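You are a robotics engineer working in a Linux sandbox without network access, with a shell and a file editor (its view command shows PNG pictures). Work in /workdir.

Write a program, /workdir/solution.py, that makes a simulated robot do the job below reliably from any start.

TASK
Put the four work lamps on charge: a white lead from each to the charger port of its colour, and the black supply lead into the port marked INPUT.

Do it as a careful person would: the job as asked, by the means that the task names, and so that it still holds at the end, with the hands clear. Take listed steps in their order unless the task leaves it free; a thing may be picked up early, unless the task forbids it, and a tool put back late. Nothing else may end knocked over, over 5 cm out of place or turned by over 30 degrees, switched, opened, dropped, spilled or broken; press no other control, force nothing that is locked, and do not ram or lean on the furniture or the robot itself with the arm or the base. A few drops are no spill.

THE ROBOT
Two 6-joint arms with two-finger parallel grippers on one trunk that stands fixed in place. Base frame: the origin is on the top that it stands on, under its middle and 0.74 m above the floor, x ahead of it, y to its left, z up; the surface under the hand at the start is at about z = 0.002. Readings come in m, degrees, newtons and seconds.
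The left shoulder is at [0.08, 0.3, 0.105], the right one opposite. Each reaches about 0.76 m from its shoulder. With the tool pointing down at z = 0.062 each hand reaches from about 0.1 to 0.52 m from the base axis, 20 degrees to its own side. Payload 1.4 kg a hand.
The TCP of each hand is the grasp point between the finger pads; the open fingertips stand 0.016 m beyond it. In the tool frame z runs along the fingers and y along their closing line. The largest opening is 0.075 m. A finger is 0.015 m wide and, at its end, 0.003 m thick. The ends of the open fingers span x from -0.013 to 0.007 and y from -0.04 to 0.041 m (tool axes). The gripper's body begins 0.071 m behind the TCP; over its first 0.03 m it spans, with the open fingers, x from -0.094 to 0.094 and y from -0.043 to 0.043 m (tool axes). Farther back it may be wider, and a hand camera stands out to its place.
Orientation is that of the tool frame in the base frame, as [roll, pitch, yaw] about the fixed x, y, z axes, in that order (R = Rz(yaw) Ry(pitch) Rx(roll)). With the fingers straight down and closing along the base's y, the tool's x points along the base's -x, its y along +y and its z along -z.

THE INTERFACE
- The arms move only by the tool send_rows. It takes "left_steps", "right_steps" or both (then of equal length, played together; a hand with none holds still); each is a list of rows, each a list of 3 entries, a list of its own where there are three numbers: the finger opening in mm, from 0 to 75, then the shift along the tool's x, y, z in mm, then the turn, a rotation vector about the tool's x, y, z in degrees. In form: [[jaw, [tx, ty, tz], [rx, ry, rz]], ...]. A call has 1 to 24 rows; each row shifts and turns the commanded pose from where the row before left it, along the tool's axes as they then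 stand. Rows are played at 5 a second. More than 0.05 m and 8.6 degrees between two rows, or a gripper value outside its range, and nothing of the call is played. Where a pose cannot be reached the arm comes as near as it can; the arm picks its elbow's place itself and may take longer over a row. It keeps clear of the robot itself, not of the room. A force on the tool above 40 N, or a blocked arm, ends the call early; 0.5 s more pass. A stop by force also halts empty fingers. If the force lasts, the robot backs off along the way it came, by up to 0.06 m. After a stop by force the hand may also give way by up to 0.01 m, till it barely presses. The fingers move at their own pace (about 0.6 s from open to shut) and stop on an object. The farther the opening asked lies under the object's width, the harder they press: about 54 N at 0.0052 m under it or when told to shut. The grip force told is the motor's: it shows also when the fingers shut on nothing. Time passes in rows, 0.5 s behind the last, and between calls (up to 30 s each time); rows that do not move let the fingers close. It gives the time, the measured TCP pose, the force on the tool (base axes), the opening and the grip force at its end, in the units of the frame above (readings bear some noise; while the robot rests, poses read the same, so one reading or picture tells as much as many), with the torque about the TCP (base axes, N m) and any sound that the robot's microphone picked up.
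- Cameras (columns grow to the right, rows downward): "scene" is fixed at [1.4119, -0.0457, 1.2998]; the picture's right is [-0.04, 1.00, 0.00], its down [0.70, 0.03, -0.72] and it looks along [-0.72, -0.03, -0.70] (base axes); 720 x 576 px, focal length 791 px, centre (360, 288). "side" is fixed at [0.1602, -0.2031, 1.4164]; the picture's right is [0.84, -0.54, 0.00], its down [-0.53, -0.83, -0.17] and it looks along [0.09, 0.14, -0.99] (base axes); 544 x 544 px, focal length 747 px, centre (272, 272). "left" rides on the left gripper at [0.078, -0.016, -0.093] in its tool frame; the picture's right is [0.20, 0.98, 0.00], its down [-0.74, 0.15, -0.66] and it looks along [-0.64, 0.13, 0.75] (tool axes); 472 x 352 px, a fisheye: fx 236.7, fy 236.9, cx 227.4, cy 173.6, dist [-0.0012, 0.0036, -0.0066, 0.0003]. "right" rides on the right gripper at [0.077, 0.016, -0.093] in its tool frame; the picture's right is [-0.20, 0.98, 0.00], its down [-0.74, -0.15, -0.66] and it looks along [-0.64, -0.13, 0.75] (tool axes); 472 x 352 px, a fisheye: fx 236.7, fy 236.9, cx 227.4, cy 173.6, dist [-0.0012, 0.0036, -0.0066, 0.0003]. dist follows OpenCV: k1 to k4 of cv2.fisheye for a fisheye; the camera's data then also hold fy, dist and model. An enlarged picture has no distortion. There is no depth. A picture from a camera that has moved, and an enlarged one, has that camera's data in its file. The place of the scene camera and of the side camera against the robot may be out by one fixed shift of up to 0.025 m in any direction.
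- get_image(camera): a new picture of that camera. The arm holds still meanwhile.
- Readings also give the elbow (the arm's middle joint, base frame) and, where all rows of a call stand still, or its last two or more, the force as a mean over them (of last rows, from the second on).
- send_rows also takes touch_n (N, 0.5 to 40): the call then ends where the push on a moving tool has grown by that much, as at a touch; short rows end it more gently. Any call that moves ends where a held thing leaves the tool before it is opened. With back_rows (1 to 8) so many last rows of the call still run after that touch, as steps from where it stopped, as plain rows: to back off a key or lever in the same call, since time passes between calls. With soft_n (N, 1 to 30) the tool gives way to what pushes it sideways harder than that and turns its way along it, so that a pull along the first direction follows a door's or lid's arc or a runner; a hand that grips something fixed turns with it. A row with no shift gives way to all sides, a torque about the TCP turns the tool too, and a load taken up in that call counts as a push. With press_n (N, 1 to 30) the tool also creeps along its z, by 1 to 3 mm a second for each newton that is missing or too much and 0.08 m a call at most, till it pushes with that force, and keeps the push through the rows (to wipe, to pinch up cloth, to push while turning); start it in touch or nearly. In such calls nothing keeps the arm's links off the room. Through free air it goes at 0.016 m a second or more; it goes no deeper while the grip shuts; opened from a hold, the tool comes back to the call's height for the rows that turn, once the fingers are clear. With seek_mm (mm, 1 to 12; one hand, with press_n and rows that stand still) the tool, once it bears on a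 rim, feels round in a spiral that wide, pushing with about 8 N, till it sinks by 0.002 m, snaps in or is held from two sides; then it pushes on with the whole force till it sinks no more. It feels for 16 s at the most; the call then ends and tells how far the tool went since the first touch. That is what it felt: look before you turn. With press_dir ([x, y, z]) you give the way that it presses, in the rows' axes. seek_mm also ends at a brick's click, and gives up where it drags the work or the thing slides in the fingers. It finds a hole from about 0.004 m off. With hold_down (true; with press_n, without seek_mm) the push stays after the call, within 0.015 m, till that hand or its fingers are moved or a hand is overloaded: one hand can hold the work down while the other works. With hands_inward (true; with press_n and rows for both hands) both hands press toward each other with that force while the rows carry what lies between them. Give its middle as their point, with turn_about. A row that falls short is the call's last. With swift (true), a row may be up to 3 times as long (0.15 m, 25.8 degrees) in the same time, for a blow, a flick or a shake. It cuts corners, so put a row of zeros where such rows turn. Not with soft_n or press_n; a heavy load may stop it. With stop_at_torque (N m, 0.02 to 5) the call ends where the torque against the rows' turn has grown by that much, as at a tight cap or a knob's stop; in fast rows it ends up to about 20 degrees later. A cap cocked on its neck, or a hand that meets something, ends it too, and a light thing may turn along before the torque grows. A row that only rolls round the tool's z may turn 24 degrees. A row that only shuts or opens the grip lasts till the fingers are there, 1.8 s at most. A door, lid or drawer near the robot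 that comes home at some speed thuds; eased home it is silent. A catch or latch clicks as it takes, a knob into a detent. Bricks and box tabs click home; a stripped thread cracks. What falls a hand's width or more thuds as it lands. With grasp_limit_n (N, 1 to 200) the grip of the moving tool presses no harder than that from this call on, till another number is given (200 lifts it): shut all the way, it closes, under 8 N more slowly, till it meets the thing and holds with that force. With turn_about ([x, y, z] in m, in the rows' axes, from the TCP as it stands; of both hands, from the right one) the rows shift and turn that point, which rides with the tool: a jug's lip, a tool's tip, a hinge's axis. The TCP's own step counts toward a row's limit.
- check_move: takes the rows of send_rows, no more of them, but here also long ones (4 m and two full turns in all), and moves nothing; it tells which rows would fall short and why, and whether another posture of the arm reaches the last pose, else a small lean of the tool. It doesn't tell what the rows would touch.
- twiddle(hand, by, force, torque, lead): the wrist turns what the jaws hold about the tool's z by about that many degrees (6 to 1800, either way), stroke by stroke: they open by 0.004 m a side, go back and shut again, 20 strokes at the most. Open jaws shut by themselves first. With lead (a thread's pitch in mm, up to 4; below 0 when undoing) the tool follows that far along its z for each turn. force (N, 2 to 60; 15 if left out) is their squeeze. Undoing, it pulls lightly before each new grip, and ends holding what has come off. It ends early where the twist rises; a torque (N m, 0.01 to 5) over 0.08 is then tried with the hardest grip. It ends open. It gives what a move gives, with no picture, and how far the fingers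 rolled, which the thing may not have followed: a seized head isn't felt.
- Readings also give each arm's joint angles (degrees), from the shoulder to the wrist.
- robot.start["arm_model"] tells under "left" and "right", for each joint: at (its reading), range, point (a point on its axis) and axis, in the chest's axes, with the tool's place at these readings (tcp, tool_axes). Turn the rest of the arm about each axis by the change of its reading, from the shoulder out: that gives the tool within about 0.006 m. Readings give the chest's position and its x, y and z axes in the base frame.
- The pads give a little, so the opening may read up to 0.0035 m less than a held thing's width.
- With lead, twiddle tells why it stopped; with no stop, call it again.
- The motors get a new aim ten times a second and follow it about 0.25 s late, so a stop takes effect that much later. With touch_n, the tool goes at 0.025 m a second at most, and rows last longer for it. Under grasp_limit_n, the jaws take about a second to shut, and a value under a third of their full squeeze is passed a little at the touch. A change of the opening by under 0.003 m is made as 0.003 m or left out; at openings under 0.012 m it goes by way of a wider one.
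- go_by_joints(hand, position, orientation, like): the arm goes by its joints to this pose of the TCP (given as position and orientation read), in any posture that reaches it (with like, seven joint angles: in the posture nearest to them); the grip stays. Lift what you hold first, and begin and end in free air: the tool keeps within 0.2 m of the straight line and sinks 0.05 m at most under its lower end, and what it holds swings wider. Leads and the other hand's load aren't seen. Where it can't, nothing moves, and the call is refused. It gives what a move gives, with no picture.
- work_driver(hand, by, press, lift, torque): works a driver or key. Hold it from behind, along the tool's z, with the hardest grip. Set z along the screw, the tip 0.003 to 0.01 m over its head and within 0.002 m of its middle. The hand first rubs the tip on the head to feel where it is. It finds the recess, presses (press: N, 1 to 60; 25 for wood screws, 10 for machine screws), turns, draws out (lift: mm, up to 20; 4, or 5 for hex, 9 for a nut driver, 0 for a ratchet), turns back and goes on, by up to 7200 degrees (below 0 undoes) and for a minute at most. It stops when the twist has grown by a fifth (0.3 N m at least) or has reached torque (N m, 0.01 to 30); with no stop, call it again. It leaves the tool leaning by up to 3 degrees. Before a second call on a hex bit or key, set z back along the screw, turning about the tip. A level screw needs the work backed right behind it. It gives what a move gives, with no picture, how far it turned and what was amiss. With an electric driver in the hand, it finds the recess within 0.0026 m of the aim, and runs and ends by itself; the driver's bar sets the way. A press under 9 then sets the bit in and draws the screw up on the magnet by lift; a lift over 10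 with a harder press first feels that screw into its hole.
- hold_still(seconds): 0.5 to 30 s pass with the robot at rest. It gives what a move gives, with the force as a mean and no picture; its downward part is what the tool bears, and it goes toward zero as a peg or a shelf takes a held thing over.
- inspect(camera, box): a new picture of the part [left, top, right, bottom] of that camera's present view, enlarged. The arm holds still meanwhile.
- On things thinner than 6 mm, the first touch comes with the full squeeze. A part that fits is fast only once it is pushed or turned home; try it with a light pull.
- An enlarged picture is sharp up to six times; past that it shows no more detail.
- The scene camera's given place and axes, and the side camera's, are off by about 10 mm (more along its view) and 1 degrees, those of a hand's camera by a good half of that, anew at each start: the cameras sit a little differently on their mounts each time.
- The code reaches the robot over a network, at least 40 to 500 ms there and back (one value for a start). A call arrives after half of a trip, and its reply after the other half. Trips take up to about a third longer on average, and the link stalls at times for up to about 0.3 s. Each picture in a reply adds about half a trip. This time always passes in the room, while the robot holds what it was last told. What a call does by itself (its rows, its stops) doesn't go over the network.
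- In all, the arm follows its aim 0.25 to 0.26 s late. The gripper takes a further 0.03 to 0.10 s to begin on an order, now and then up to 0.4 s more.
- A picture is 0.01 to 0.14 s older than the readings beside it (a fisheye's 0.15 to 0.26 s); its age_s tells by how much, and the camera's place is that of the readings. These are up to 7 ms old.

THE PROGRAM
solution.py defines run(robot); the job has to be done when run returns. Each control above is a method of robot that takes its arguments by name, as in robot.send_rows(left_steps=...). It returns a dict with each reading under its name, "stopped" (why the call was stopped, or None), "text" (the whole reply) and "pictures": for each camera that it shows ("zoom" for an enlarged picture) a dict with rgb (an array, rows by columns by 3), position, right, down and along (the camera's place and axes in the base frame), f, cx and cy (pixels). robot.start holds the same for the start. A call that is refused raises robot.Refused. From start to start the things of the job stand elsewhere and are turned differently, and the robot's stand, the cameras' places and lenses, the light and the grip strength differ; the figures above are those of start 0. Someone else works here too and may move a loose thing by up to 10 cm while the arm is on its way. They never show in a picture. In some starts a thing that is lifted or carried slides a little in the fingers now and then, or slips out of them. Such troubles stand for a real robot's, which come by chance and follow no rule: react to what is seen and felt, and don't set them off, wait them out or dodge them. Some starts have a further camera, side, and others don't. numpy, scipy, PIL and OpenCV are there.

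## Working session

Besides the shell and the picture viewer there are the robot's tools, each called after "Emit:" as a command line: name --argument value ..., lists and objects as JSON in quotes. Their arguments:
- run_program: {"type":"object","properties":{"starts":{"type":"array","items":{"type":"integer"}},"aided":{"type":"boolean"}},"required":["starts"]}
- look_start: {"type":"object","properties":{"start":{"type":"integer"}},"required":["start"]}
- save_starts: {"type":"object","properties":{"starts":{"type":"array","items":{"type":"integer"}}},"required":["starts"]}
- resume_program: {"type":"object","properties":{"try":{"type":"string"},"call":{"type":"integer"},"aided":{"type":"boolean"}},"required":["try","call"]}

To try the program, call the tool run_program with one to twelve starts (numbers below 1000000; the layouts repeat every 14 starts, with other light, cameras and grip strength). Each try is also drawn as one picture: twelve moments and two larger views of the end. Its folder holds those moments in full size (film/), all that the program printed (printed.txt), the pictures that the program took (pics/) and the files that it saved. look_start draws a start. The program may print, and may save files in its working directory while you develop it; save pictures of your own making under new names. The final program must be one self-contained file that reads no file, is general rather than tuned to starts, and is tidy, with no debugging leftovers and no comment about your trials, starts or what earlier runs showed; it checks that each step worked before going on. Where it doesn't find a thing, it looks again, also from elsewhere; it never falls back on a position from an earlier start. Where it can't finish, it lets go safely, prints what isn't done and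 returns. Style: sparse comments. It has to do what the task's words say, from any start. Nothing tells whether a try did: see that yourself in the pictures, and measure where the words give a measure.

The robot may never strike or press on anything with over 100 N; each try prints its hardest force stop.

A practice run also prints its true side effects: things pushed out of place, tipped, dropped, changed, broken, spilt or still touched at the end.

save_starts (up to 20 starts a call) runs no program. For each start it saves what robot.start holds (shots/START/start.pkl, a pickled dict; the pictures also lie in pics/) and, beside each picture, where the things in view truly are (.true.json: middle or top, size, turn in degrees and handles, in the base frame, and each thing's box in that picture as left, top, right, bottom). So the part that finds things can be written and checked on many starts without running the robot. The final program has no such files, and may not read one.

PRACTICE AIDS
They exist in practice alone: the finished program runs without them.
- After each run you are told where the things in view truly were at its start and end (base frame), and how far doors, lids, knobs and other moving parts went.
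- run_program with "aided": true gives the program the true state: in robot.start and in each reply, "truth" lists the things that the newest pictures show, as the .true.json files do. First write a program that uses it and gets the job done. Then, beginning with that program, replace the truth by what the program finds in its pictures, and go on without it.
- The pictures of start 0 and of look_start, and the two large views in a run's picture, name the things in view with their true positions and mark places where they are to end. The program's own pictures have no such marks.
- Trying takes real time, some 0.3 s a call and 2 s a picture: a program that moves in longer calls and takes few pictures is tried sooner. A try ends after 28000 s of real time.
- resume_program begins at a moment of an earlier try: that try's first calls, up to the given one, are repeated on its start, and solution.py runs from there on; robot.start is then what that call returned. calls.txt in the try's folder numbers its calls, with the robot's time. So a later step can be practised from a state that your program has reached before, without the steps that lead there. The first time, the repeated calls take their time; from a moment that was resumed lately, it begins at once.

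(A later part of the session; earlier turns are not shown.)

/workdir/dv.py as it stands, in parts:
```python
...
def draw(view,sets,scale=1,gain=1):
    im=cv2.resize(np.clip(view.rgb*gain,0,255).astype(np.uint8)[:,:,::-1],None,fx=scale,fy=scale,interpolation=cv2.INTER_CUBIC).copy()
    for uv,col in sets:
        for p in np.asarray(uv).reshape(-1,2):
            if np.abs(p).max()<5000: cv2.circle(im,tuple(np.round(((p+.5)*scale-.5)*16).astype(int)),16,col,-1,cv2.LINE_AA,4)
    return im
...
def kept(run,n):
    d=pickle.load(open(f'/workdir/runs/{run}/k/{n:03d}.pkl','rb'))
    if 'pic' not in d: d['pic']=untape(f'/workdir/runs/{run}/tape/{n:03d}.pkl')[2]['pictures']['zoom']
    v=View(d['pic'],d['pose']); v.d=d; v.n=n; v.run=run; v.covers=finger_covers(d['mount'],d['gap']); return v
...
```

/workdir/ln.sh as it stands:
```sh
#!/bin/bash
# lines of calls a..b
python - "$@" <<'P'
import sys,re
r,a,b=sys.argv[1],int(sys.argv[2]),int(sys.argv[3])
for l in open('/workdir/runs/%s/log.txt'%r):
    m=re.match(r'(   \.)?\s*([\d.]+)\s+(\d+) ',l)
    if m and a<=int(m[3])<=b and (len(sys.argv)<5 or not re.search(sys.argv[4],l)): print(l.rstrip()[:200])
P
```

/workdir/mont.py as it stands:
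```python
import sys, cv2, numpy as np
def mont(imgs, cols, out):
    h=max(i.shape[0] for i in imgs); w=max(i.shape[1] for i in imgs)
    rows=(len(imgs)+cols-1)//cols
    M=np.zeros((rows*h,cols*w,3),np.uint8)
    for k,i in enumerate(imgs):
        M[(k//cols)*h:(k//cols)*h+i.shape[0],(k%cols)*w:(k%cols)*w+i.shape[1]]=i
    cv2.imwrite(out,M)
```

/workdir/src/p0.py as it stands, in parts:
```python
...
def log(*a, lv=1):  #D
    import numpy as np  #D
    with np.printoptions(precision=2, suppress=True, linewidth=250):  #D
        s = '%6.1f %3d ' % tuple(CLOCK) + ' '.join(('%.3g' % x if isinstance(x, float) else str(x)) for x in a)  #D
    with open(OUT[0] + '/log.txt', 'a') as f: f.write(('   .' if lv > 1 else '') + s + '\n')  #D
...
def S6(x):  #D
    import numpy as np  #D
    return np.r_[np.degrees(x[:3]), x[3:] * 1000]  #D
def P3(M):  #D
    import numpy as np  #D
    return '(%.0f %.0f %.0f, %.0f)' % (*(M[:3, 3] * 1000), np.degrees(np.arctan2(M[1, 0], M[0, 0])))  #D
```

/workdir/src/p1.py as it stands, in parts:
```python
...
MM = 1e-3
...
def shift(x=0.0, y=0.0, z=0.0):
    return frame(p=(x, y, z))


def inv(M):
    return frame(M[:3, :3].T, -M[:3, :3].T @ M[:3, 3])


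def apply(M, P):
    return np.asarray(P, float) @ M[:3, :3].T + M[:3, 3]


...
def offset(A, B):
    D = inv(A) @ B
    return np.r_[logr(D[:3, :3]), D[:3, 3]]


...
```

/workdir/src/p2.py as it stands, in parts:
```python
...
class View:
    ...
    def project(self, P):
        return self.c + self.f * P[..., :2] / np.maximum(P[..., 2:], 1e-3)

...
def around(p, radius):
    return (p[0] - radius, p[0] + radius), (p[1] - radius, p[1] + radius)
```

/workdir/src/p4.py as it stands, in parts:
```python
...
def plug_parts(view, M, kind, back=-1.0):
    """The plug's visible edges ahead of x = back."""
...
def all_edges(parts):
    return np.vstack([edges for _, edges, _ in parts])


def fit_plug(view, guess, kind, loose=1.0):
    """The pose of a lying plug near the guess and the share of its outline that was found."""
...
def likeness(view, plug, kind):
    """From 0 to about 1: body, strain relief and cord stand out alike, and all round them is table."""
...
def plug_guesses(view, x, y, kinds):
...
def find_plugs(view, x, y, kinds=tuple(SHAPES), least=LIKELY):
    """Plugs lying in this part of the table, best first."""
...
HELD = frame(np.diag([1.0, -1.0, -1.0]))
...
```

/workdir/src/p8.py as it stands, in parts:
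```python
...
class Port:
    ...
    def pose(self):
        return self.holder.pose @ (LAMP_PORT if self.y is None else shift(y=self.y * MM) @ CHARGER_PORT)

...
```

Emit:
run_program --starts '[17,19,22,40]'

```text
start 17: the program ran to its end; ended at 1492 s after 936 calls; force stops 0; side effects: none; picture: runs/031_start17/film.png
truly, at the start (base frame, m): white lead middle [0.425, -0.378, 0.004]; white flat plug middle [0.316, -0.371, 0.007], turned 101.0 degrees; white round plug middle [0.326, -0.424, 0.007], turned 101.0 degrees; white lead middle [0.408, -0.273, 0.004]; white flat plug middle [0.3, -0.26, 0.007], turned 97.0 degrees; white round plug middle [0.306, -0.313, 0.007], turned 97.0 degrees; white lead middle [0.43, 0.058, 0.004]; white flat plug middle [0.321, 0.054, 0.007], turned 78.0 degrees; white round plug middle [0.332, 0.107, 0.007], turned 78.0 degrees; white lead middle [0.41, 0.198, 0.004]; white flat plug middle [0.3, 0.196, 0.007], turned 77.0 degrees; white round plug middle [0.313, 0.248, 0.007], turned 77.0 degrees; black supply lead middle [0.358, -0.017, 0.004]; black round plug middle [0.326, -0.086, 0.007], turned 91.0 degrees; lantern deck middle [0.382, 0.468, 0.028], turned 82.0 degrees; led board middle [0.211, 0.382, 0.043], turned 90.0 degrees
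truly, at the end (base frame, m): white lead middle [0.331, -0.281, 0.013]; white flat plug middle [0.234, -0.179, 0.027], turned 90.0 degrees; white round plug middle [0.233, -0.376, 0.028], turned 90.0 degrees; white lead middle [0.333, -0.177, 0.014]; white flat plug middle [0.234, -0.083, 0.027], turned 89.0 degrees; white round plug middle [0.233, -0.27, 0.028], turned 91.0 degrees; white lead middle [0.322, -0.02, 0.015]; white flat plug middle [0.234, -0.146, 0.029], turned 93.0 degrees; white round plug middle [0.233, 0.104, 0.028], turned 89.0 degrees; white lead middle [0.321, 0.078, 0.014]; white flat plug middle [0.234, -0.051, 0.028], turned 91.0 degrees; white round plug middle [0.233, 0.204, 0.028], turned 90.0 degrees; black supply lead middle [0.321, -0.047, 0.008]; black round plug middle [0.234, -0.116, 0.028], turned 87.0 degrees; lantern deck middle [0.382, 0.468, 0.028], turned 82.0 degrees; led board middle [0.211, 0.382, 0.043], turned 90.0 degrees

start 19: the program ran to its end; ended at 1415 s after 972 calls; force stops 0; side effects: none; picture: runs/031_start19/film.png
truly, at the start (base frame, m): white lead middle [0.467, -0.339, 0.004]; white flat plug middle [0.357, -0.343, 0.007], turned 107.0 degrees; white round plug middle [0.373, -0.395, 0.007], turned 107.0 degrees; white lead middle [0.491, -0.224, 0.002]; white flat plug middle [0.399, -0.165, 0.007], turned 72.0 degrees; white round plug middle [0.382, -0.216, 0.007], turned 72.0 degrees; white lead middle [0.402, 0.011, 0.004]; white flat plug middle [0.297, -0.021, 0.007], turned 93.0 degrees; white round plug middle [0.294, 0.033, 0.007], turned 93.0 degrees; white lead middle [0.425, 0.171, 0.004]; white flat plug middle [0.318, 0.146, 0.007], turned 89.0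 degrees; white round plug middle [0.319, 0.2, 0.007], turned 89.0 degrees; black supply lead middle [0.347, -0.023, 0.005]; black round plug middle [0.294, -0.085, 0.007], turned 85.0 degrees; lantern deck middle [0.382, 0.468, 0.028], turned 82.0 degrees; yellow work lamp middle [0.207, -0.263, 0.028], turned 84.0 degrees
truly, at the end (base frame, m): white lead middle [0.33, -0.282, 0.014]; white flat plug middle [0.234, -0.179, 0.027], turned 90.0 degrees; white round plug middle [0.233, -0.386, 0.028], turned 91.0 degrees; white lead middle [0.334, -0.174, 0.012]; white flat plug middle [0.234, -0.083, 0.026], turned 89.0 degrees; white round plug middle [0.233, -0.262, 0.028], turned 90.0 degrees; white lead middle [0.323, -0.021, 0.014]; white flat plug middle [0.234, -0.146, 0.029], turned 94.0 degrees; white round plug middle [0.233, 0.099, 0.028], turned 89.0 degrees; white lead middle [0.322, 0.075, 0.013]; white flat plug middle [0.234, -0.051, 0.028], turned 90.0 degrees; white round plug middle [0.233, 0.199, 0.027], turned 89.0 degrees; black supply lead middle [0.321, -0.051, 0.008]; black round plug middle [0.233, -0.115, 0.028], turned 90.0 degrees; lantern deck middle [0.382, 0.468, 0.028], turned 82.0 degrees; led board middle [0.211, 0.382, 0.043], turned 90.0 degrees

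start 22: the program ran to its end; ended at 1036 s after 809 calls; force stops 0; side effects: none; picture: runs/031_start22/film.png
truly, at the start (base frame, m): white lead middle [0.455, -0.302, 0.004]; white flat plug middle [0.348, -0.324, 0.007], turned 116.0 degrees; white round plug middle [0.372, -0.373, 0.007], turned 116.0 degrees; white lead middle [0.388, -0.166, 0.004]; white flat plug middle [0.279, -0.167, 0.007], turned 105.0 degrees; white round plug middle [0.292, -0.22, 0.007], turned 105.0 degrees; white lead middle [0.432, 0.063, 0.004]; white flat plug middle [0.327, 0.092, 0.007], turned 61.0 degrees; white round plug middle [0.353, 0.139, 0.007], turned 61.0 degrees; white lead middle [0.391, 0.208, 0.004]; white flat plug middle [0.286, 0.178, 0.007], turned 91.0 degrees; white round plug middle [0.285, 0.232, 0.007], turned 91.0 degrees; black supply lead middle [0.348, -0.029, 0.004]; black round plug middle [0.298, -0.103, 0.007], turned 83.0 degrees; lantern deck middle [0.382, 0.468, 0.028], turned 82.0 degrees; led board middle [0.211, 0.382, 0.043], turned 90.0 degrees
truly, at the end (base frame, m): white lead middle [0.33, -0.285, 0.014]; white flat plug middle [0.234, -0.179, 0.028], turned 91.0 degrees; white round plug middle [0.233, -0.387, 0.028], turned 90.0 degrees; white lead middle [0.333, -0.175, 0.012]; white flat plug middle [0.234, -0.083, 0.028], turned 90.0 degrees; white round plug middle [0.233, -0.263, 0.028], turned 90.0 degrees; white lead middle [0.326, -0.03, 0.015]; white flat plug middle [0.234, -0.147, 0.028], turned 90.0 degrees; white round plug middle [0.233, 0.088, 0.028], turned 89.0 degrees; white lead middle [0.319, 0.081, 0.014]; white flat plug middle [0.234, -0.051, 0.028], turned 90.0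 degrees; white round plug middle [0.233, 0.21, 0.028], turned 89.0 degrees; black supply lead middle [0.322, -0.041, 0.008]; black round plug middle [0.233, -0.115, 0.028], turned 90.0 degrees; lantern deck middle [0.382, 0.468, 0.028], turned 82.0 degrees; led board middle [0.211, 0.382, 0.043], turned 90.0 degrees

start 40: the program ran to its end; ended at 1144 s after 954 calls; force stops 0; side effects: none; picture: runs/031_start40/film.png
truly, at the start (base frame, m): white lead middle [0.467, -0.361, 0.004]; white flat plug middle [0.359, -0.351, 0.007], turned 99.0 degrees; white round plug middle [0.367, -0.404, 0.007], turned 99.0 degrees; white lead middle [0.451, -0.24, 0.004]; white flat plug middle [0.348, -0.204, 0.007], turned 85.0 degrees; white round plug middle [0.343, -0.258, 0.007], turned 85.0 degrees; white lead middle [0.46, 0.005, 0.004]; white flat plug middle [0.352, -0.008, 0.007], turned 83.0 degrees; white round plug middle [0.358, 0.046, 0.007], turned 83.0 degrees; white lead middle [0.46, 0.17, 0.004]; white flat plug middle [0.351, 0.158, 0.007], turned 82.0 degrees; white round plug middle [0.359, 0.212, 0.007], turned 82.0 degrees; black supply lead middle [0.34, -0.03, 0.005]; black round plug middle [0.274, -0.091, 0.007], turned 94.0 degrees; lantern deck middle [0.382, 0.468, 0.028], turned 82.0 degrees; yellow work lamp middle [0.188, -0.252, 0.028], turned 96.0 degrees
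truly, at the end (base frame, m): white lead middle [0.331, -0.283, 0.014]; white flat plug middle [0.234, -0.179, 0.027], turned 90.0 degrees; white round plug middle [0.233, -0.384, 0.028], turned 91.0 degrees; white lead middle [0.335, -0.169, 0.013]; white flat plug middle [0.234, -0.084, 0.028], turned 86.0 degrees; white round plug middle [0.233, -0.252, 0.028], turned 90.0 degrees; white lead middle [0.324, -0.024, 0.014]; white flat plug middle [0.234, -0.147, 0.027], turned 91.0 degrees; white round plug middle [0.233, 0.095, 0.028], turned 90.0 degrees; white lead middle [0.326, 0.065, 0.014]; white flat plug middle [0.234, -0.051, 0.029], turned 90.0 degrees; white round plug middle [0.233, 0.182, 0.028], turned 89.0 degrees; black supply lead middle [0.321, -0.054, 0.009]; black round plug middle [0.234, -0.115, 0.028], turned 89.0 degrees; lantern deck middle [0.382, 0.468, 0.028], turned 82.0 degrees; yellow work lamp middle [0.185, -0.252, 0.028], turned 90.0 degrees
```

```bash
cd /workdir; for r in runs/031_start*; do echo == $r; grep "INJECT\|TROUBLE\|SERVE\|END\|blind\|stance" $r/log.txt | cut -c1-130; done
```

```text
== runs/031_start17
 180.3  77 SERVE INPUT
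 267.4 139 SERVE green lamp
 342.1 194 SERVE green port
 420.2 252 SERVE yellow lamp
 454.0 270 INJECT plug believed elsewhere
 462.6 276 TROUBLE serve a plug is not where it lay serve/fetch/fetch/pick/refind
 526.6 293 SERVE yellow lamp
 613.6 360 SERVE yellow port
 635.2 372 INJECT dropped on the way
 642.9 376 TROUBLE serve injected drop serve/insert/drop
 646.8 379 SERVE yellow port
 766.7 459 stance 28.5 0
 807.2 493 SERVE red lamp
 906.5 560 SERVE red port
 927.8 572 INJECT dropped over the port
 936.0 576 TROUBLE serve injected drop serve/insert/drop
 940.1 579 SERVE red port
1050.3 653 SERVE blue lamp
1088.6 672 INJECT lamp moved
1143.5 703 TROUBLE serve the lamp has been moved serve/insert/insert
1157.7 711 SERVE blue lamp
1280.1 796 SERVE blue port
1329.7 828 INJECT dropped silently at the hole
1358.3 847 TROUBLE serve a plug has come out serve/confirm
1364.4 849 SERVE blue port
1492.2 936 END []
== runs/031_start19
 222.0 101 SERVE INPUT
 250.1 117 TROUBLE serve a plug shifted in the fingers serve/insert/insert/line_up/line_up
 265.0 126 SERVE INPUT
 323.6 175 SERVE yellow lamp
 404.8 250 SERVE yellow port
 464.4 298 SERVE red lamp
 469.7 300 INJECT plug believed elsewhere
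 481.4 306 TROUBLE serve a plug is not where it lay serve/fetch/fetch/pick/refind
 541.9 323 SERVE red lamp
 612.8 380 SERVE red port
 632.9 392 INJECT dropped on the way
 640.0 396 TROUBLE serve injected drop serve/insert/drop
 643.5 399 SERVE red port
 738.8 475 SERVE green lamp
 818.7 541 SERVE green port
 847.3 557 INJECT dropped over the port
 854.7 561 TROUBLE serve injected drop serve/insert/drop
 858.1 564 SERVE green port
 963.6 637 SERVE blue lamp
 970.6 640 INJECT lamp moved
1023.2 673 TROUBLE serve the lamp has been moved serve/insert/insert
1036.6 681 SERVE blue lamp
1140.9 759 SERVE blue port
1182.6 789 INJECT dropped silently at the hole
1208.9 808 TROUBLE serve a plug has come out serve/confirm
1212.7 810 SERVE blue port
1235.9 820 TROUBLE serve a plug cannot be made out serve/fetch/fetch/pick/hover
1241.1 823 SERVE blue port
1351.2 921 stance 27 6
1415.0 972 END []
== runs/031_start22
 164.7  79 SERVE INPUT
 184.7  88 TROUBLE serve the fingers missed a plug serve/fetch/fetch/pick
 188.6  91 SERVE INPUT
 241.8 149 SERVE yellow lamp
 300.3 212 SERVE yellow port
 349.4 261 SERVE red lamp
 353.8 263 INJECT plug believed elsewhere
 366.4 269 TROUBLE serve a plug is not where it lay serve/fetch/fetch/pick/refind
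 419.5 286 SERVE red lamp
 485.6 347 SERVE red port
 503.8 359 INJECT dropped on the way
 510.0 363 TROUBLE serve injected drop serve/insert/drop
 513.1 366 SERVE red port
 595.2 437 SERVE blue lamp
 655.0 495 SERVE green lamp
 704.1 526 INJECT dropped over the port
 711.0 530 TROUBLE serve injected drop serve/insert/drop
 714.1 533 SERVE green lamp
 760.6 581 SERVE green port
 819.0 634 SERVE blue port
 865.3 667 INJECT dropped silently at the hole
 888.8 686 TROUBLE serve a plug has come out serve/confirm
 891.7 688 SERVE blue port
1035.6 809 END []
== runs/031_start40
 148.2  77 SERVE INPUT
 202.8 130 SERVE yellow lamp
 257.7 193 SERVE yellow port
 313.6 253 stance 28.5 1
 344.3 290 SERVE green lamp
 351.0 293 INJECT plug believed elsewhere
 362.8 300 TROUBLE serve a plug is not where it lay serve/fetch/fetch/pick/refind
 417.4 318 SERVE green lamp
 468.5 367 SERVE green port
 489.5 380 INJECT dropped on the way
 495.7 384 TROUBLE serve injected drop serve/insert/drop
 498.7 387 SERVE green port
 587.8 458 SERVE blue lamp
 593.6 461 INJECT lamp moved
 641.6 496 TROUBLE serve the lamp has been moved serve/insert/insert
 653.7 504 SERVE blue lamp
 784.5 617 SERVE blue port
 801.2 629 INJECT dropped over the port
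 808.0 633 TROUBLE serve injected drop serve/insert/drop
 811.0 636 SERVE blue port
 873.5 696 stance 28.5 1
 905.8 736 SERVE red lamp
 982.8 807 SERVE red port
1014.6 835 INJECT dropped silently at the hole
1031.6 853 TROUBLE serve a plug has come out serve/confirm
1034.2 855 SERVE red port
1051.1 865 TROUBLE serve the fingers missed a plug serve/fetch/fetch/pick
1055.0 868 SERVE red port
1144.3 954 END []
```

```bash
cd /workdir && ./ln.sh 031_start19 101 135 " short |pic " | cut -c1-170; echo; ./ln.sh 031_start22 79 103 " short |pic " | cut -c1-170
```

```text
   . 222.0 101 trim left [-0.3  -2.44 -0.01] -0.702
 222.0 101 visit blue (186 203 54, 0)
 222.0 101 SERVE INPUT
   . 225.4 102 move left [397.4 294.8 116.4] err [0.2 1.6 1.5] [-0.22 -0.48  0.25 -0.31  0.1  -0.04] [-23.    33.05 -43.    10.67   0.15 -23.16]
   . 228.4 103 move right [311.92 -82.15  82.  ] err [-1.22  2.25  1.83] [ 0.42  0.04 -0.48  0.42  0.01  0.17] [ 36.15  -3.37  14.19 -10.12   1.92  40.69]
 228.4 104 refind black (278 -79 7, 175) -> (282 -74 2, -179) 0.669
   . 231.8 105 move right [294.46 -73.78  40.05] err [0.24 0.08 0.08] [-0.11 -0.25  0.3  -0.36 -0.12  0.25] [  7.17  -7.7   19.55 -20.65   8.88   0.37]
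 231.8 106 hover [ 0.07  4.92  3.53 18.8   1.96 28.86] 7.85 0.791 7.75
   . 236.4 107 move right [298.06 -72.48  28.2 ] err [-1.86 -0.82 -1.26] [ 0.08  0.18  0.07  0.35 -0.01  0.37] [-2.04  4.71 -3.17  2.41 -3.06  2.2 ]
 236.4 107 snug [-1.86 -0.82  6.04]
   . 239.6 109 move right [298.06 -72.48  15.9 ] err [1.04 0.78 6.04] [-0.03 -0.48 -0.83  0.97 -0.07 -0.35] [-0.1   0.81  1.61 -2.96 -0.07 -0.39]
 241.0 110 gap 8.4 [1.1 1.7 3.9] [0.94 1.68 1.14]
   . 243.6 111 move right [298.06 -72.48  75.9 ] err [-1.16 -1.52 -4.36] [-0.14  0.11  0.87 -0.65 -0.24 -0.47] [-0.06 -3.06 -8.77 12.24  0.13  0.27]
 243.6 112 hold black [-0.9  -7.93 -0.05  4.01  0.01 -0.81] 0.966 8.4
   . 245.8 113 move right [296.9 -74.   82. ] err [-0.5  -1.5  -3.87] [-0.14  0.33  0.48 -0.26 -0.01 -0.06] [ 0.   -0.35 -1.97  2.32  0.    0.  ]
   . 247.6 114 move right [ 270.18 -107.54   82.  ] err [ 2.92  0.04 -2.57] [-0.35  0.51 -0.02 -0.59 -0.07 -0.4 ] [-3.71 -4.29  4.91  3.75 -5.41 -6.09]
   . 247.6 115 trim right [-1.3   3.08  0.01] -2.35
   . 250.1 116 move right [ 271.9  -106.52   40.1 ] err [ 1.6  -0.28  0.04] [-0.24 -0.07  0.07 -0.31  0.03  0.06] [  2.52  -4.49  13.56 -16.18   3.85   0.34]
 250.1 117 hold black [-0.89 -8.13  0.02  4.11 -0.07 -0.66] 0.977 8.4
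 250.1 117 TROUBLE serve a plug shifted in the fingers serve/insert/insert/line_up/line_up
   . 253.7 119 move right [ 273.6 -107.    82. ] err [ 0.5  -0.3  -1.95] [-0.07  0.03  0.41 -0.52  0.07  0.02] [ 0.   -2.2  -7.43  9.63  0.   -0.  ]
   . 255.7 120 move right [345.   -71.98 100.  ] err [-1.9   0.58 -0.45] [ 0.27 -0.38  0.64 -0.36  0.08  0.12] [ -5.43  22.46 -32.27  15.66  -6.03  -3.65]
 255.7 121 lay [310.   -71.98] [310.   -71.98] 0
   . 258.4 122 move right [310.15 -71.79  34.12] err [ 1.35 -0.61 -1.18] [-0.08  0.49 -0.4   0.21  0.24 -0.22] [  3.24  -3.23  19.67 -15.72   0.84   3.4 ]
   . 260.2 123 move right [310.15 -71.79  19.12] err [-0.55  0.19  1.02] [ 0.05  0.12 -0.38  0.52 -0.11 -0.19] [ 0.08  0.52  2.56 -3.36 -0.24  0.22]
   . 263.6 125 move right [309.6 -71.7  82. ] err [-0.8  -1.5   0.65] [-0.11 -0.14  0.07  0.28 -0.06 -0.31] [ -0.    -2.97 -10.29  13.26  -0.    -0.  ]
 265.0 126 SERVE INPUT
   . 266.6 127 move right [327.   -71.98  82.  ] err [-0.2  -0.32  0.95] [-0.07 -0.45  0.39 -0.3  -0.11 -0.03] [-1.89  2.3  -3.07 -0.37 -0.74 -1.58]
 266.6 128 refind black (293 -72 7, 180) -> (290 -73 5, 179) 0.666
   . 270.7 129 move right [303.8  -73.38  40.55] err [-2.4  -0.62 -2.6 ] [ 0.14  0.29  0.22  0.14 -0.14 -0.11] [  6.19 -10.6   23.25 -21.46   9.04   5.89]
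 270.7 130 hover [ 0.1  10.98  2.99 17.32  4.15 24.13] 10.7 0.959 1.07
   . 275.8 131 move right [306.29 -70.92  37.87] err [-1.19  0.22  1.57] [ 0.23 -0.29  0.01  0.24  0.15  0.03] [ -4.14   8.04 -10.     9.72  -7.96  -0.33]
 275.8 132 hover [-0.33  1.36  0.21 17.06 -1.7  31.22] 7.88 0.939 -0.154
   . 279.0 133 move right [305.63 -72.53  25.98] err [ 0.57 -0.27  0.16] [-0.25 -0.04  0.05 -0.12 -0.35 -0.22] [-0.75  1.59  1.18 -1.83 -1.   -0.52]
 279.0 133 snug [ 0.57 -0.27  7.46]
   . 282.1 135 move right [305.63 -72.53  13.68] err [-0.83  0.13  4.46] [ 0.06 -0.36 -0.55  1.   -0.11 -0.11] [ 0.18  0.95  1.68 -2.51  0.35  0.26]

   . 164.7  79 scan 213 flat (275 177 5, 178) 0.93 round (277 231 5, 179) 0.91 round (342 141 6, 149) 0.90
 164.7  79 pair [53, 79, 51, 50]
 164.7  79 plug flat (315 87 6, 148) 0.964 (344 133 6, 149)
 164.7  79 plug flat (266 -165 6, -166) 0.953 (281 -224 6, -165)
 164.7  79 plug flat (275 164 6, 180) 0.944 (278 223 6, 179)
 164.7  79 plug flat (337 -337 5, -154) 0.873 (363 -380 6, -154)
 164.7  79 plug round (278 223 6, 179) 0.926 (275 164 6, 180)
 164.7  79 plug round (344 133 6, 149) 0.901 (315 87 6, 148)
 164.7  79 plug round (281 -224 6, -165) 0.866 (266 -165 6, -166)
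 164.7  79 plug round (363 -380 6, -154) 0.774 (337 -337 5, -154)
 164.7  79 plug black (285 -95 7, 173) 0.829
 164.7  79 SERVE INPUT
   . 171.0  80 move left [397.5 294.5 106.7] err [ 3.6  -1.    0.43] [ 0.22  0.42 -0.77 -0.09  0.1   0.08] [-16.05  20.58 -15.26  -3.8   -1.27 -16.13]
   . 173.9  81 move right [319.15 -99.46  82.  ] err [ 0.75  3.26 -0.49] [ 0.37  0.4  -0.43 -0.15 -0.04  0.09] [ 33.15  -5.27  16.67 -12.26   1.8   39.5 ]
 173.9  82 refind black (285 -95 7, 173) -> (278 -90 18, 177) 0.696
   . 177.1  83 move right [290.5  -91.07  55.71] err [-0.1   0.87 -3.1 ] [ 0.19  0.82 -0.24  0.11  0.24  0.69] [  8.42 -11.17  19.16 -16.59   9.22   3.85]
 177.1  84 hover [ -5.94 -11.53  -1.88  18.2   -0.19  35.02] 14.5 0.674 23.2
   . 180.6  85 move right [293.23 -90.53  39.29] err [-2.13 -0.67 -1.08] [ 0.11 -0.06  0.32  0.07 -0.12 -0.02] [-0.44  0.72  2.39 -4.   -0.46 -2.05]
 180.6  85 snug [-2.13 -0.67  6.22]
   . 183.5  87 move right [293.23 -90.53  26.99] err [-1.23 -1.07  0.92] [-0.02  0.05 -0.31  0.81 -0.03  0.09] [-0.1   0.99  1.55 -2.87  0.1  -0.07]
 184.7  88 gap 0 [1.  0.3 2.5] [ 1.47  1.03 -0.18]
 184.7  88 TROUBLE serve the fingers missed a plug serve/fetch/fetch/pick
   . 188.6  91 move right [294.6 -89.4  82. ] err [0.6  1.   2.01] [ 0.02 -0.4   0.03 -0.27 -0.09 -0.1 ] [ 0.   -2.86 -8.51 11.38  0.    0.  ]
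 188.6  91 SERVE INPUT
   . 190.3  92 move right [312.85 -91.19  82.  ] err [-0.65 -2.21 -0.59] [-0.22 -0.71  1.04 -0.66  0.05  0.01] [ -6.41  12.82 -14.66  12.45  -8.83  -5.38]
 190.3  93 refind black (280 -90 15, 178) -> (285 -90 6, 173) 0.784
   . 192.9  94 move right [301.61 -91.99  36.44] err [-1.01 -0.81 -2.43] [-0.02  0.3   0.23 -0.05  0.03  0.25] [  0.78   0.25  10.19 -10.2    0.06   5.32]
 192.9  95 hover [-0.64 -0.74 -0.3  16.43  0.5  27.97] 6.09 0.902 0.549
   . 195.7  96 move right [301.02 -92.43  24.4 ] err [ 0.58 -0.67  0.  ] [-0.17  0.03 -0.04  0.06  0.    0.13] [ 0.16  0.15  2.01 -2.93  0.25 -0.16]
 195.7  96 snug [ 0.58 -0.67  7.3 ]
   . 198.5  98 move right [301.02 -92.43  12.1 ] err [-0.02 -0.47  6.5 ] [-0.12 -0.77 -0.56  1.17 -0.07  0.17] [ 0.11  0.97  1.69 -2.71 -0.01 -0.19]
 199.8  99 gap 8.6 [-1.5 -0.1  3.6] [0.18 0.03 1.6 ]
   . 202.2 100 move right [301.02 -92.43  72.1 ] err [-0.32 -0.47 -2.7 ] [-0.11  0.29  0.3  -0.24 -0.13  0.09] [ 0.1  -3.04 -8.62 11.89  0.15 -0.09]
 202.2 101 hold black [-0.34 -1.19  0.1   0.71 -0.   -0.48] 0.94 8.6
   . 204.1 102 move right [300.7 -92.9  82. ] err [ 1.2   0.7  -1.29] [-0.06  0.53 -0.36  0.04 -0.06  0.04] [-0.   -0.46 -2.31  2.77  0.    0.  ]
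   . 205.8 103 move right [ 268.54 -106.19   82.  ] err [ 0.66  0.19 -0.19] [-0.21  0.29 -0.25  0.12 -0.3  -0.14] [ 2.18 -6.96  8.26 -1.41 -0.12 -4.79]
```

```bash
cd /workdir && cat > t62.py <<'E'
from dv import *
ims=[]
for run,n,p in (('031_start19',104,(278,-79)),('031_start19',128,(293,-72)),('031_start22',82,(285,-95)),('031_start22',93,(280,-90))):
    v=kept(run,n); found=find_plugs(v,*around(np.array(p)/1000,0.075),['black'])
    for f in found: print(run,n,P3(f.pose),f.merit,S6(offset(np.eye(4),f.pose@HELD)))
    M=inv(v.pose)@found[0].pose
    im=draw(v,[(v.project(apply(M,all_edges(plug_parts(v,M,'black'))[:,:3])),(0,0,255))],3,1.6)
    c=(v.project(apply(M,(-0.014,0,0)))*3).astype(int); ims.append(im[max(0,c[1]-230):c[1]+230,max(0,c[0]-200):c[0]+200])
for run,n in (('031_start19',106),('031_start19',130),('031_start22',84),('031_start22',95)):
    ims.append(cv2.resize(draw(kept(run,n),[],1,1.6),(400,400)))
mont(ims,4,'v/a.png')
E
python t62.py; grep -h "refind black" runs/02[3-6]_start*/log.txt runs/03*/log.txt | awk '{print $(NF-2),$NF}' | tr '\n' ';'
```

```text
031_start19 104 (279 -72 13, -178) 0.6630993065655788 [ -3.9  150.85   5.39 279.31 -72.4   12.91]
031_start19 128 (290 -73 3, -178) 0.6639306827349083 [ -4.4  148.95   5.09 289.97 -73.42   3.1 ]
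031_start22 82 (284 -93 7, 179) 0.6496443907987504 [ -1.07 147.76   5.97 284.22 -92.67   7.22]
031_start22 93 (285 -90 6, 173) 0.7836774142071752 [ 10.5  179.57   0.17 284.75 -90.01   5.56]
6, 0.846;6, 0.625;7, 0.734;9, 0.607;8, 0.696;7, 0.647;5, 0.891;8, 0.717;8, 0.677;1, 0.655;2, 0.719;7, 0.682;6, 0.795;7, 0.795;6, 0.798;9, 0.686;7, 0.829;2, 0.669;5, 0.666;18, 0.696;6, 0.784;6, 0.679;
```

View /workdir/v/a.png

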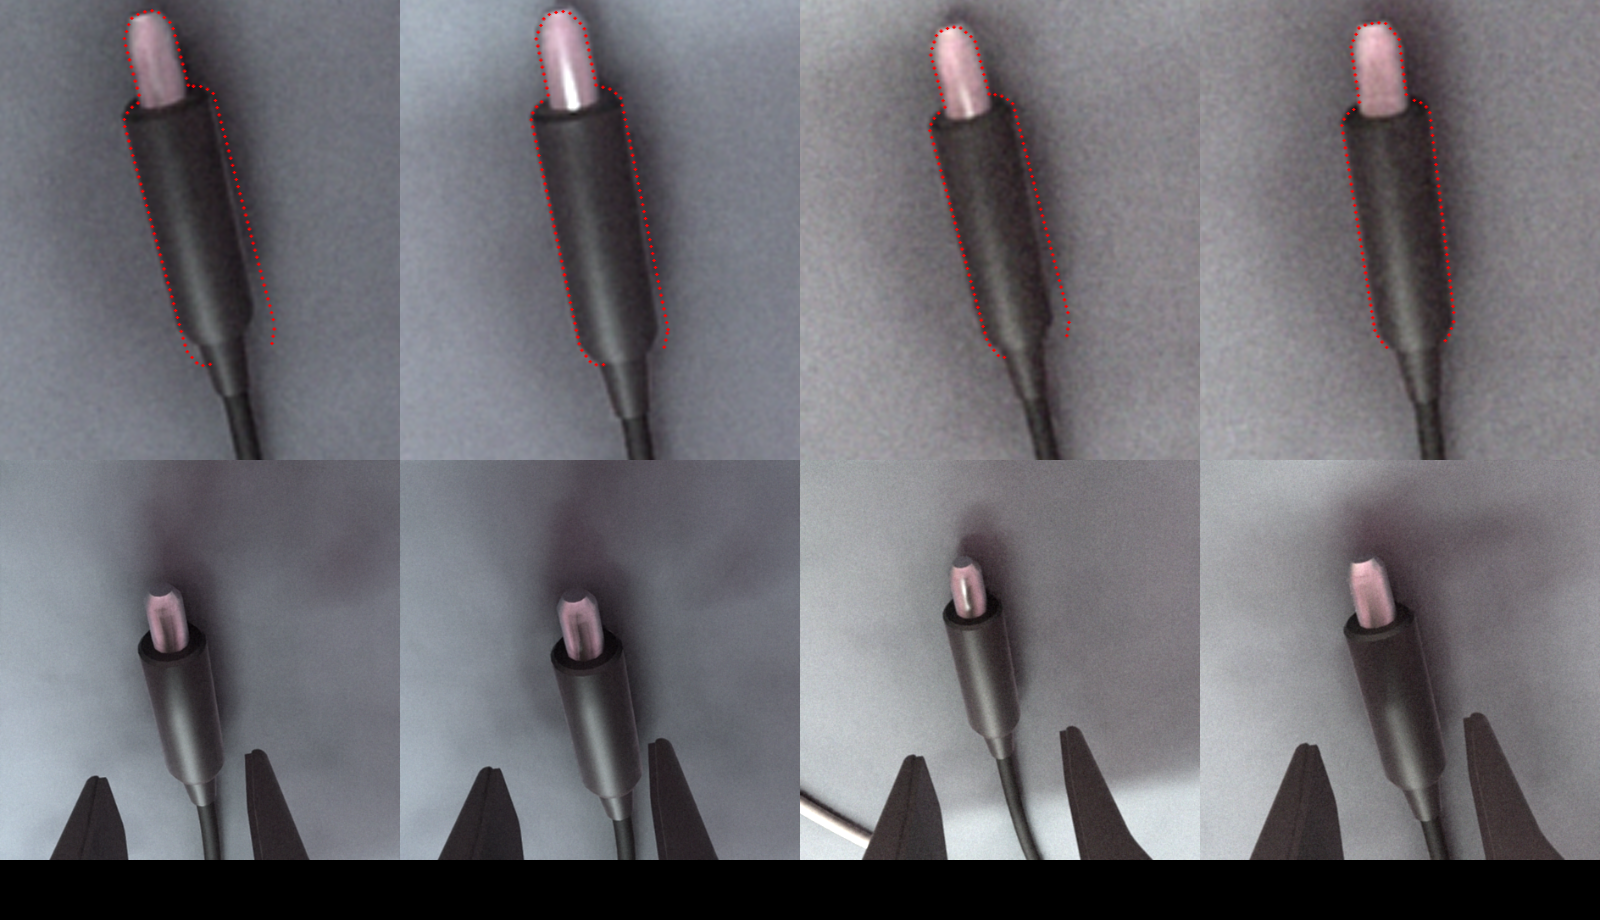

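```bash
cd /workdir && cat > t63.py <<'E'
from dv import *
import re
for run in sorted(glob.glob('runs/02[3-6]_start*')+glob.glob('runs/03*_start*')):
    run=run[5:]; L=open('runs/%s/log.txt'%run).read()
    for m in re.finditer(r'(\d+) refind black \((\S+) (\S+) (\S+), (\S+)\) -> \((\S+) (\S+) (\S+), (\S+)\) (\S+)',L):
        v=kept(run,int(m[1])); p=np.array([float(m[6])+14,float(m[7])])/1000
        best=[]
        for kind,guess in plug_guesses(v,*around(p,0.03),['black']):
            if likeness(v,guess,kind)>0.1:
                for d in (-6,0,6):
                    pose,share=fit_plug(v,guess@shift(d*MM),kind); best.append((share+likeness(v,pose,kind),share,P3(pose),likeness(v,guess,kind)))
        b=max(best); f=find_plugs(v,*around(p,0.075),['black'],0.4)
        print(run,m[1],'flat merit %.2f share %.2f alike %.2f'%(b[0]/2,b[1],b[0]-b[1]),b[2],'| now',[(P3(x.pose),round(float(x.merit),2)) for x in f])
E
python t63.py
```

```text
024_start38 104 flat merit 0.84 share 0.84 alike 0.84 (296 -155 6, 175) | now [('(296 -155 6, 175)', 0.83)]
025_start28 105 flat merit 0.61 share 0.63 alike 0.59 (305 -77 5, -178) | now [('(305 -77 6, -178)', 0.6), ('(291 -75 6, 170)', 0.44)]
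025_start29 82 flat merit 0.73 share 0.79 alike 0.68 (307 -139 7, -180) | now [('(307 -139 7, -180)', 0.73)]
025_start32 135 flat merit 0.51 share 0.36 alike 0.65 (284 -172 6, -179) | now [('(287 -174 -5, 180)', 0.68)]
025_start34 102 flat merit 0.70 share 0.59 alike 0.80 (301 -139 8, -171) | now [('(301 -139 8, -171)', 0.7), ('(398 -120 7, 24)', 0.44)]
025_start36 80 flat merit 0.66 share 0.47 alike 0.85 (280 -92 8, -179) | now [('(284 -93 2, 177)', 0.73)]
025_start39 100 flat merit 0.89 share 0.90 alike 0.88 (271 -133 5, 170) | now [('(271 -133 5, 170)', 0.89)]
025_start40 80 flat merit 0.63 share 0.51 alike 0.74 (265 -96 7, -174) | now [('(266 -96 5, -173)', 0.65)]
025_start41 102 flat merit 0.70 share 0.71 alike 0.70 (278 -99 5, 178) | now [('(278 -99 5, 178)', 0.7)]
026_start32 141 flat merit 0.47 share 0.24 alike 0.71 (282 -167 6, 162) | now [('(282 -167 6, 162)', 0.47)]
026_start32 161 flat merit 0.56 share 0.33 alike 0.78 (285 -168 7, 171) | now [('(285 -169 6, 180)', 0.69)]
026_start40 80 flat merit 0.69 share 0.57 alike 0.82 (264 -94 6, -174) | now [('(267 -93 8, -174)', 0.65)]
026_start45 80 flat merit 0.76 share 0.76 alike 0.75 (317 -79 2, 177) | now [('(317 -79 2, 177)', 0.76)]
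026_start54 80 flat merit 0.57 share 0.41 alike 0.73 (267 -95 6, -180) | now [('(266 -94 12, -177)', 0.61)]
030_start17 80 flat merit 0.80 share 0.82 alike 0.79 (315 -80 6, 177) | now [('(315 -80 6, 177)', 0.8)]
030_start17 97 flat merit 0.60 share 0.38 alike 0.83 (288 -90 7, 177) | now [('(290 -90 2, 176)', 0.62)]
031_start17 82 flat merit 0.83 share 0.83 alike 0.82 (314 -78 7, 177) | now [('(314 -78 7, 177)', 0.83)]
031_start19 104 flat merit 0.55 share 0.37 alike 0.72 (281 -73 5, -178) | now [('(273 -71 17, 180)', 0.69)]
031_start19 128 flat merit 0.63 share 0.44 alike 0.81 (289 -72 9, -177) | now [('(289 -73 7, 180)', 0.65)]
031_start22 82 flat merit 0.63 share 0.44 alike 0.82 (285 -93 5, 179) | now [('(284 -93 7, 179)', 0.67)]
031_start22 93 flat merit 0.78 share 0.90 alike 0.67 (285 -90 6, 173) | now [('(285 -90 6, 173)', 0.78)]
031_start40 80 flat merit 0.68 share 0.58 alike 0.78 (267 -93 8, -174) | now [('(266 -96 1, -174)', 0.69)]
```

```bash
cd /workdir && ls && wc -l src/*.py && cat build.py && cat sub.py
```

```text
X2.pkl
__pycache__
b10.sh
build.py
cal.py
camcal.pkl
dev.py
dry.py
dv.py
e1.py
e10.py
e11.py
e2.py
e3.py
e4.py
e5.py
e6.py
e7.py
e8.py
e9.py
fing.pkl
fl.pkl
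fm.pkl
fp.pkl
fp_old.pkl
kin.py
lag_021_start2.pkl
lag_021_start3.pkl
lg.sh
ln.sh
mont.py
mounts.pkl
o0
o1
old
pics
ref_charger.pkl
runs
shots
sm.sh
solution.py
src
start0
sub.py
t10.py
t11.py
t12.py
t13.py
t14.py
t15.py
t16.py
t17.py
t18.py
t19.py
t20.py
t21.py
t22.py
t23.py
t24.py
t25.py
t26.py
t27.py
t28.py
t29.py
t30.py
t31.py
t32.py
t33.py
t34.py
t35.py
t36.py
t37.py
t38.py
t39.py
t40.py
t41.py
t42.py
t43.py
t44.py
t45.py
t46.py
t47.py
t48.py
t49.py
t50.py
t51.py
t52.py
t53.py
t54.py
t55.py
t56.py
t57.py
t58.py
t59.py
t60.py
t61.py
t62.py
t63.py
v
vw.py
w.pkl
   44 src/p0.py
  114 src/p1.py
  196 src/p2.py
   55 src/p3.py
  252 src/p4.py
  147 src/p5.py
   77 src/p6.py
  261 src/p7.py
  263 src/p8.py
  543 src/p9.py
 1952 total
import glob,sys
args=sys.argv[1:]
s=''.join(open(f).read() for f in sorted(glob.glob('/workdir/src/p*.py')))
for a in args:
    if a=='final': s=''.join(l for l in s.splitlines(True) if not l.rstrip().endswith('#D'))
    elif ':' in a: s=s.replace('REPLAY = None','REPLAY = (%r, %s)'%tuple(a.split(':')))
    else: s+='\n'+open(a).read()
compile(s,'s','exec')
open('/workdir/solution.py','w').write(s.rstrip()+'\n')
def sub(f,a,b,n=1):
    f='/workdir/src/'+f+'.py'; s=open(f).read(); assert s.count(a)>=1,(f,a); assert n!=1 or s.count(a)==1,(f,a,s.count(a)); open(f,'w').write(s.replace(a,b))
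def between(f,a,b,new):
    f='/workdir/src/'+f+'.py'; s=open(f).read(); assert s.count(a)==1,(f,a,s.count(a)); i=s.index(a); j=s.index(b,i+1); open(f,'w').write(s[:i]+new+s[j:])
```

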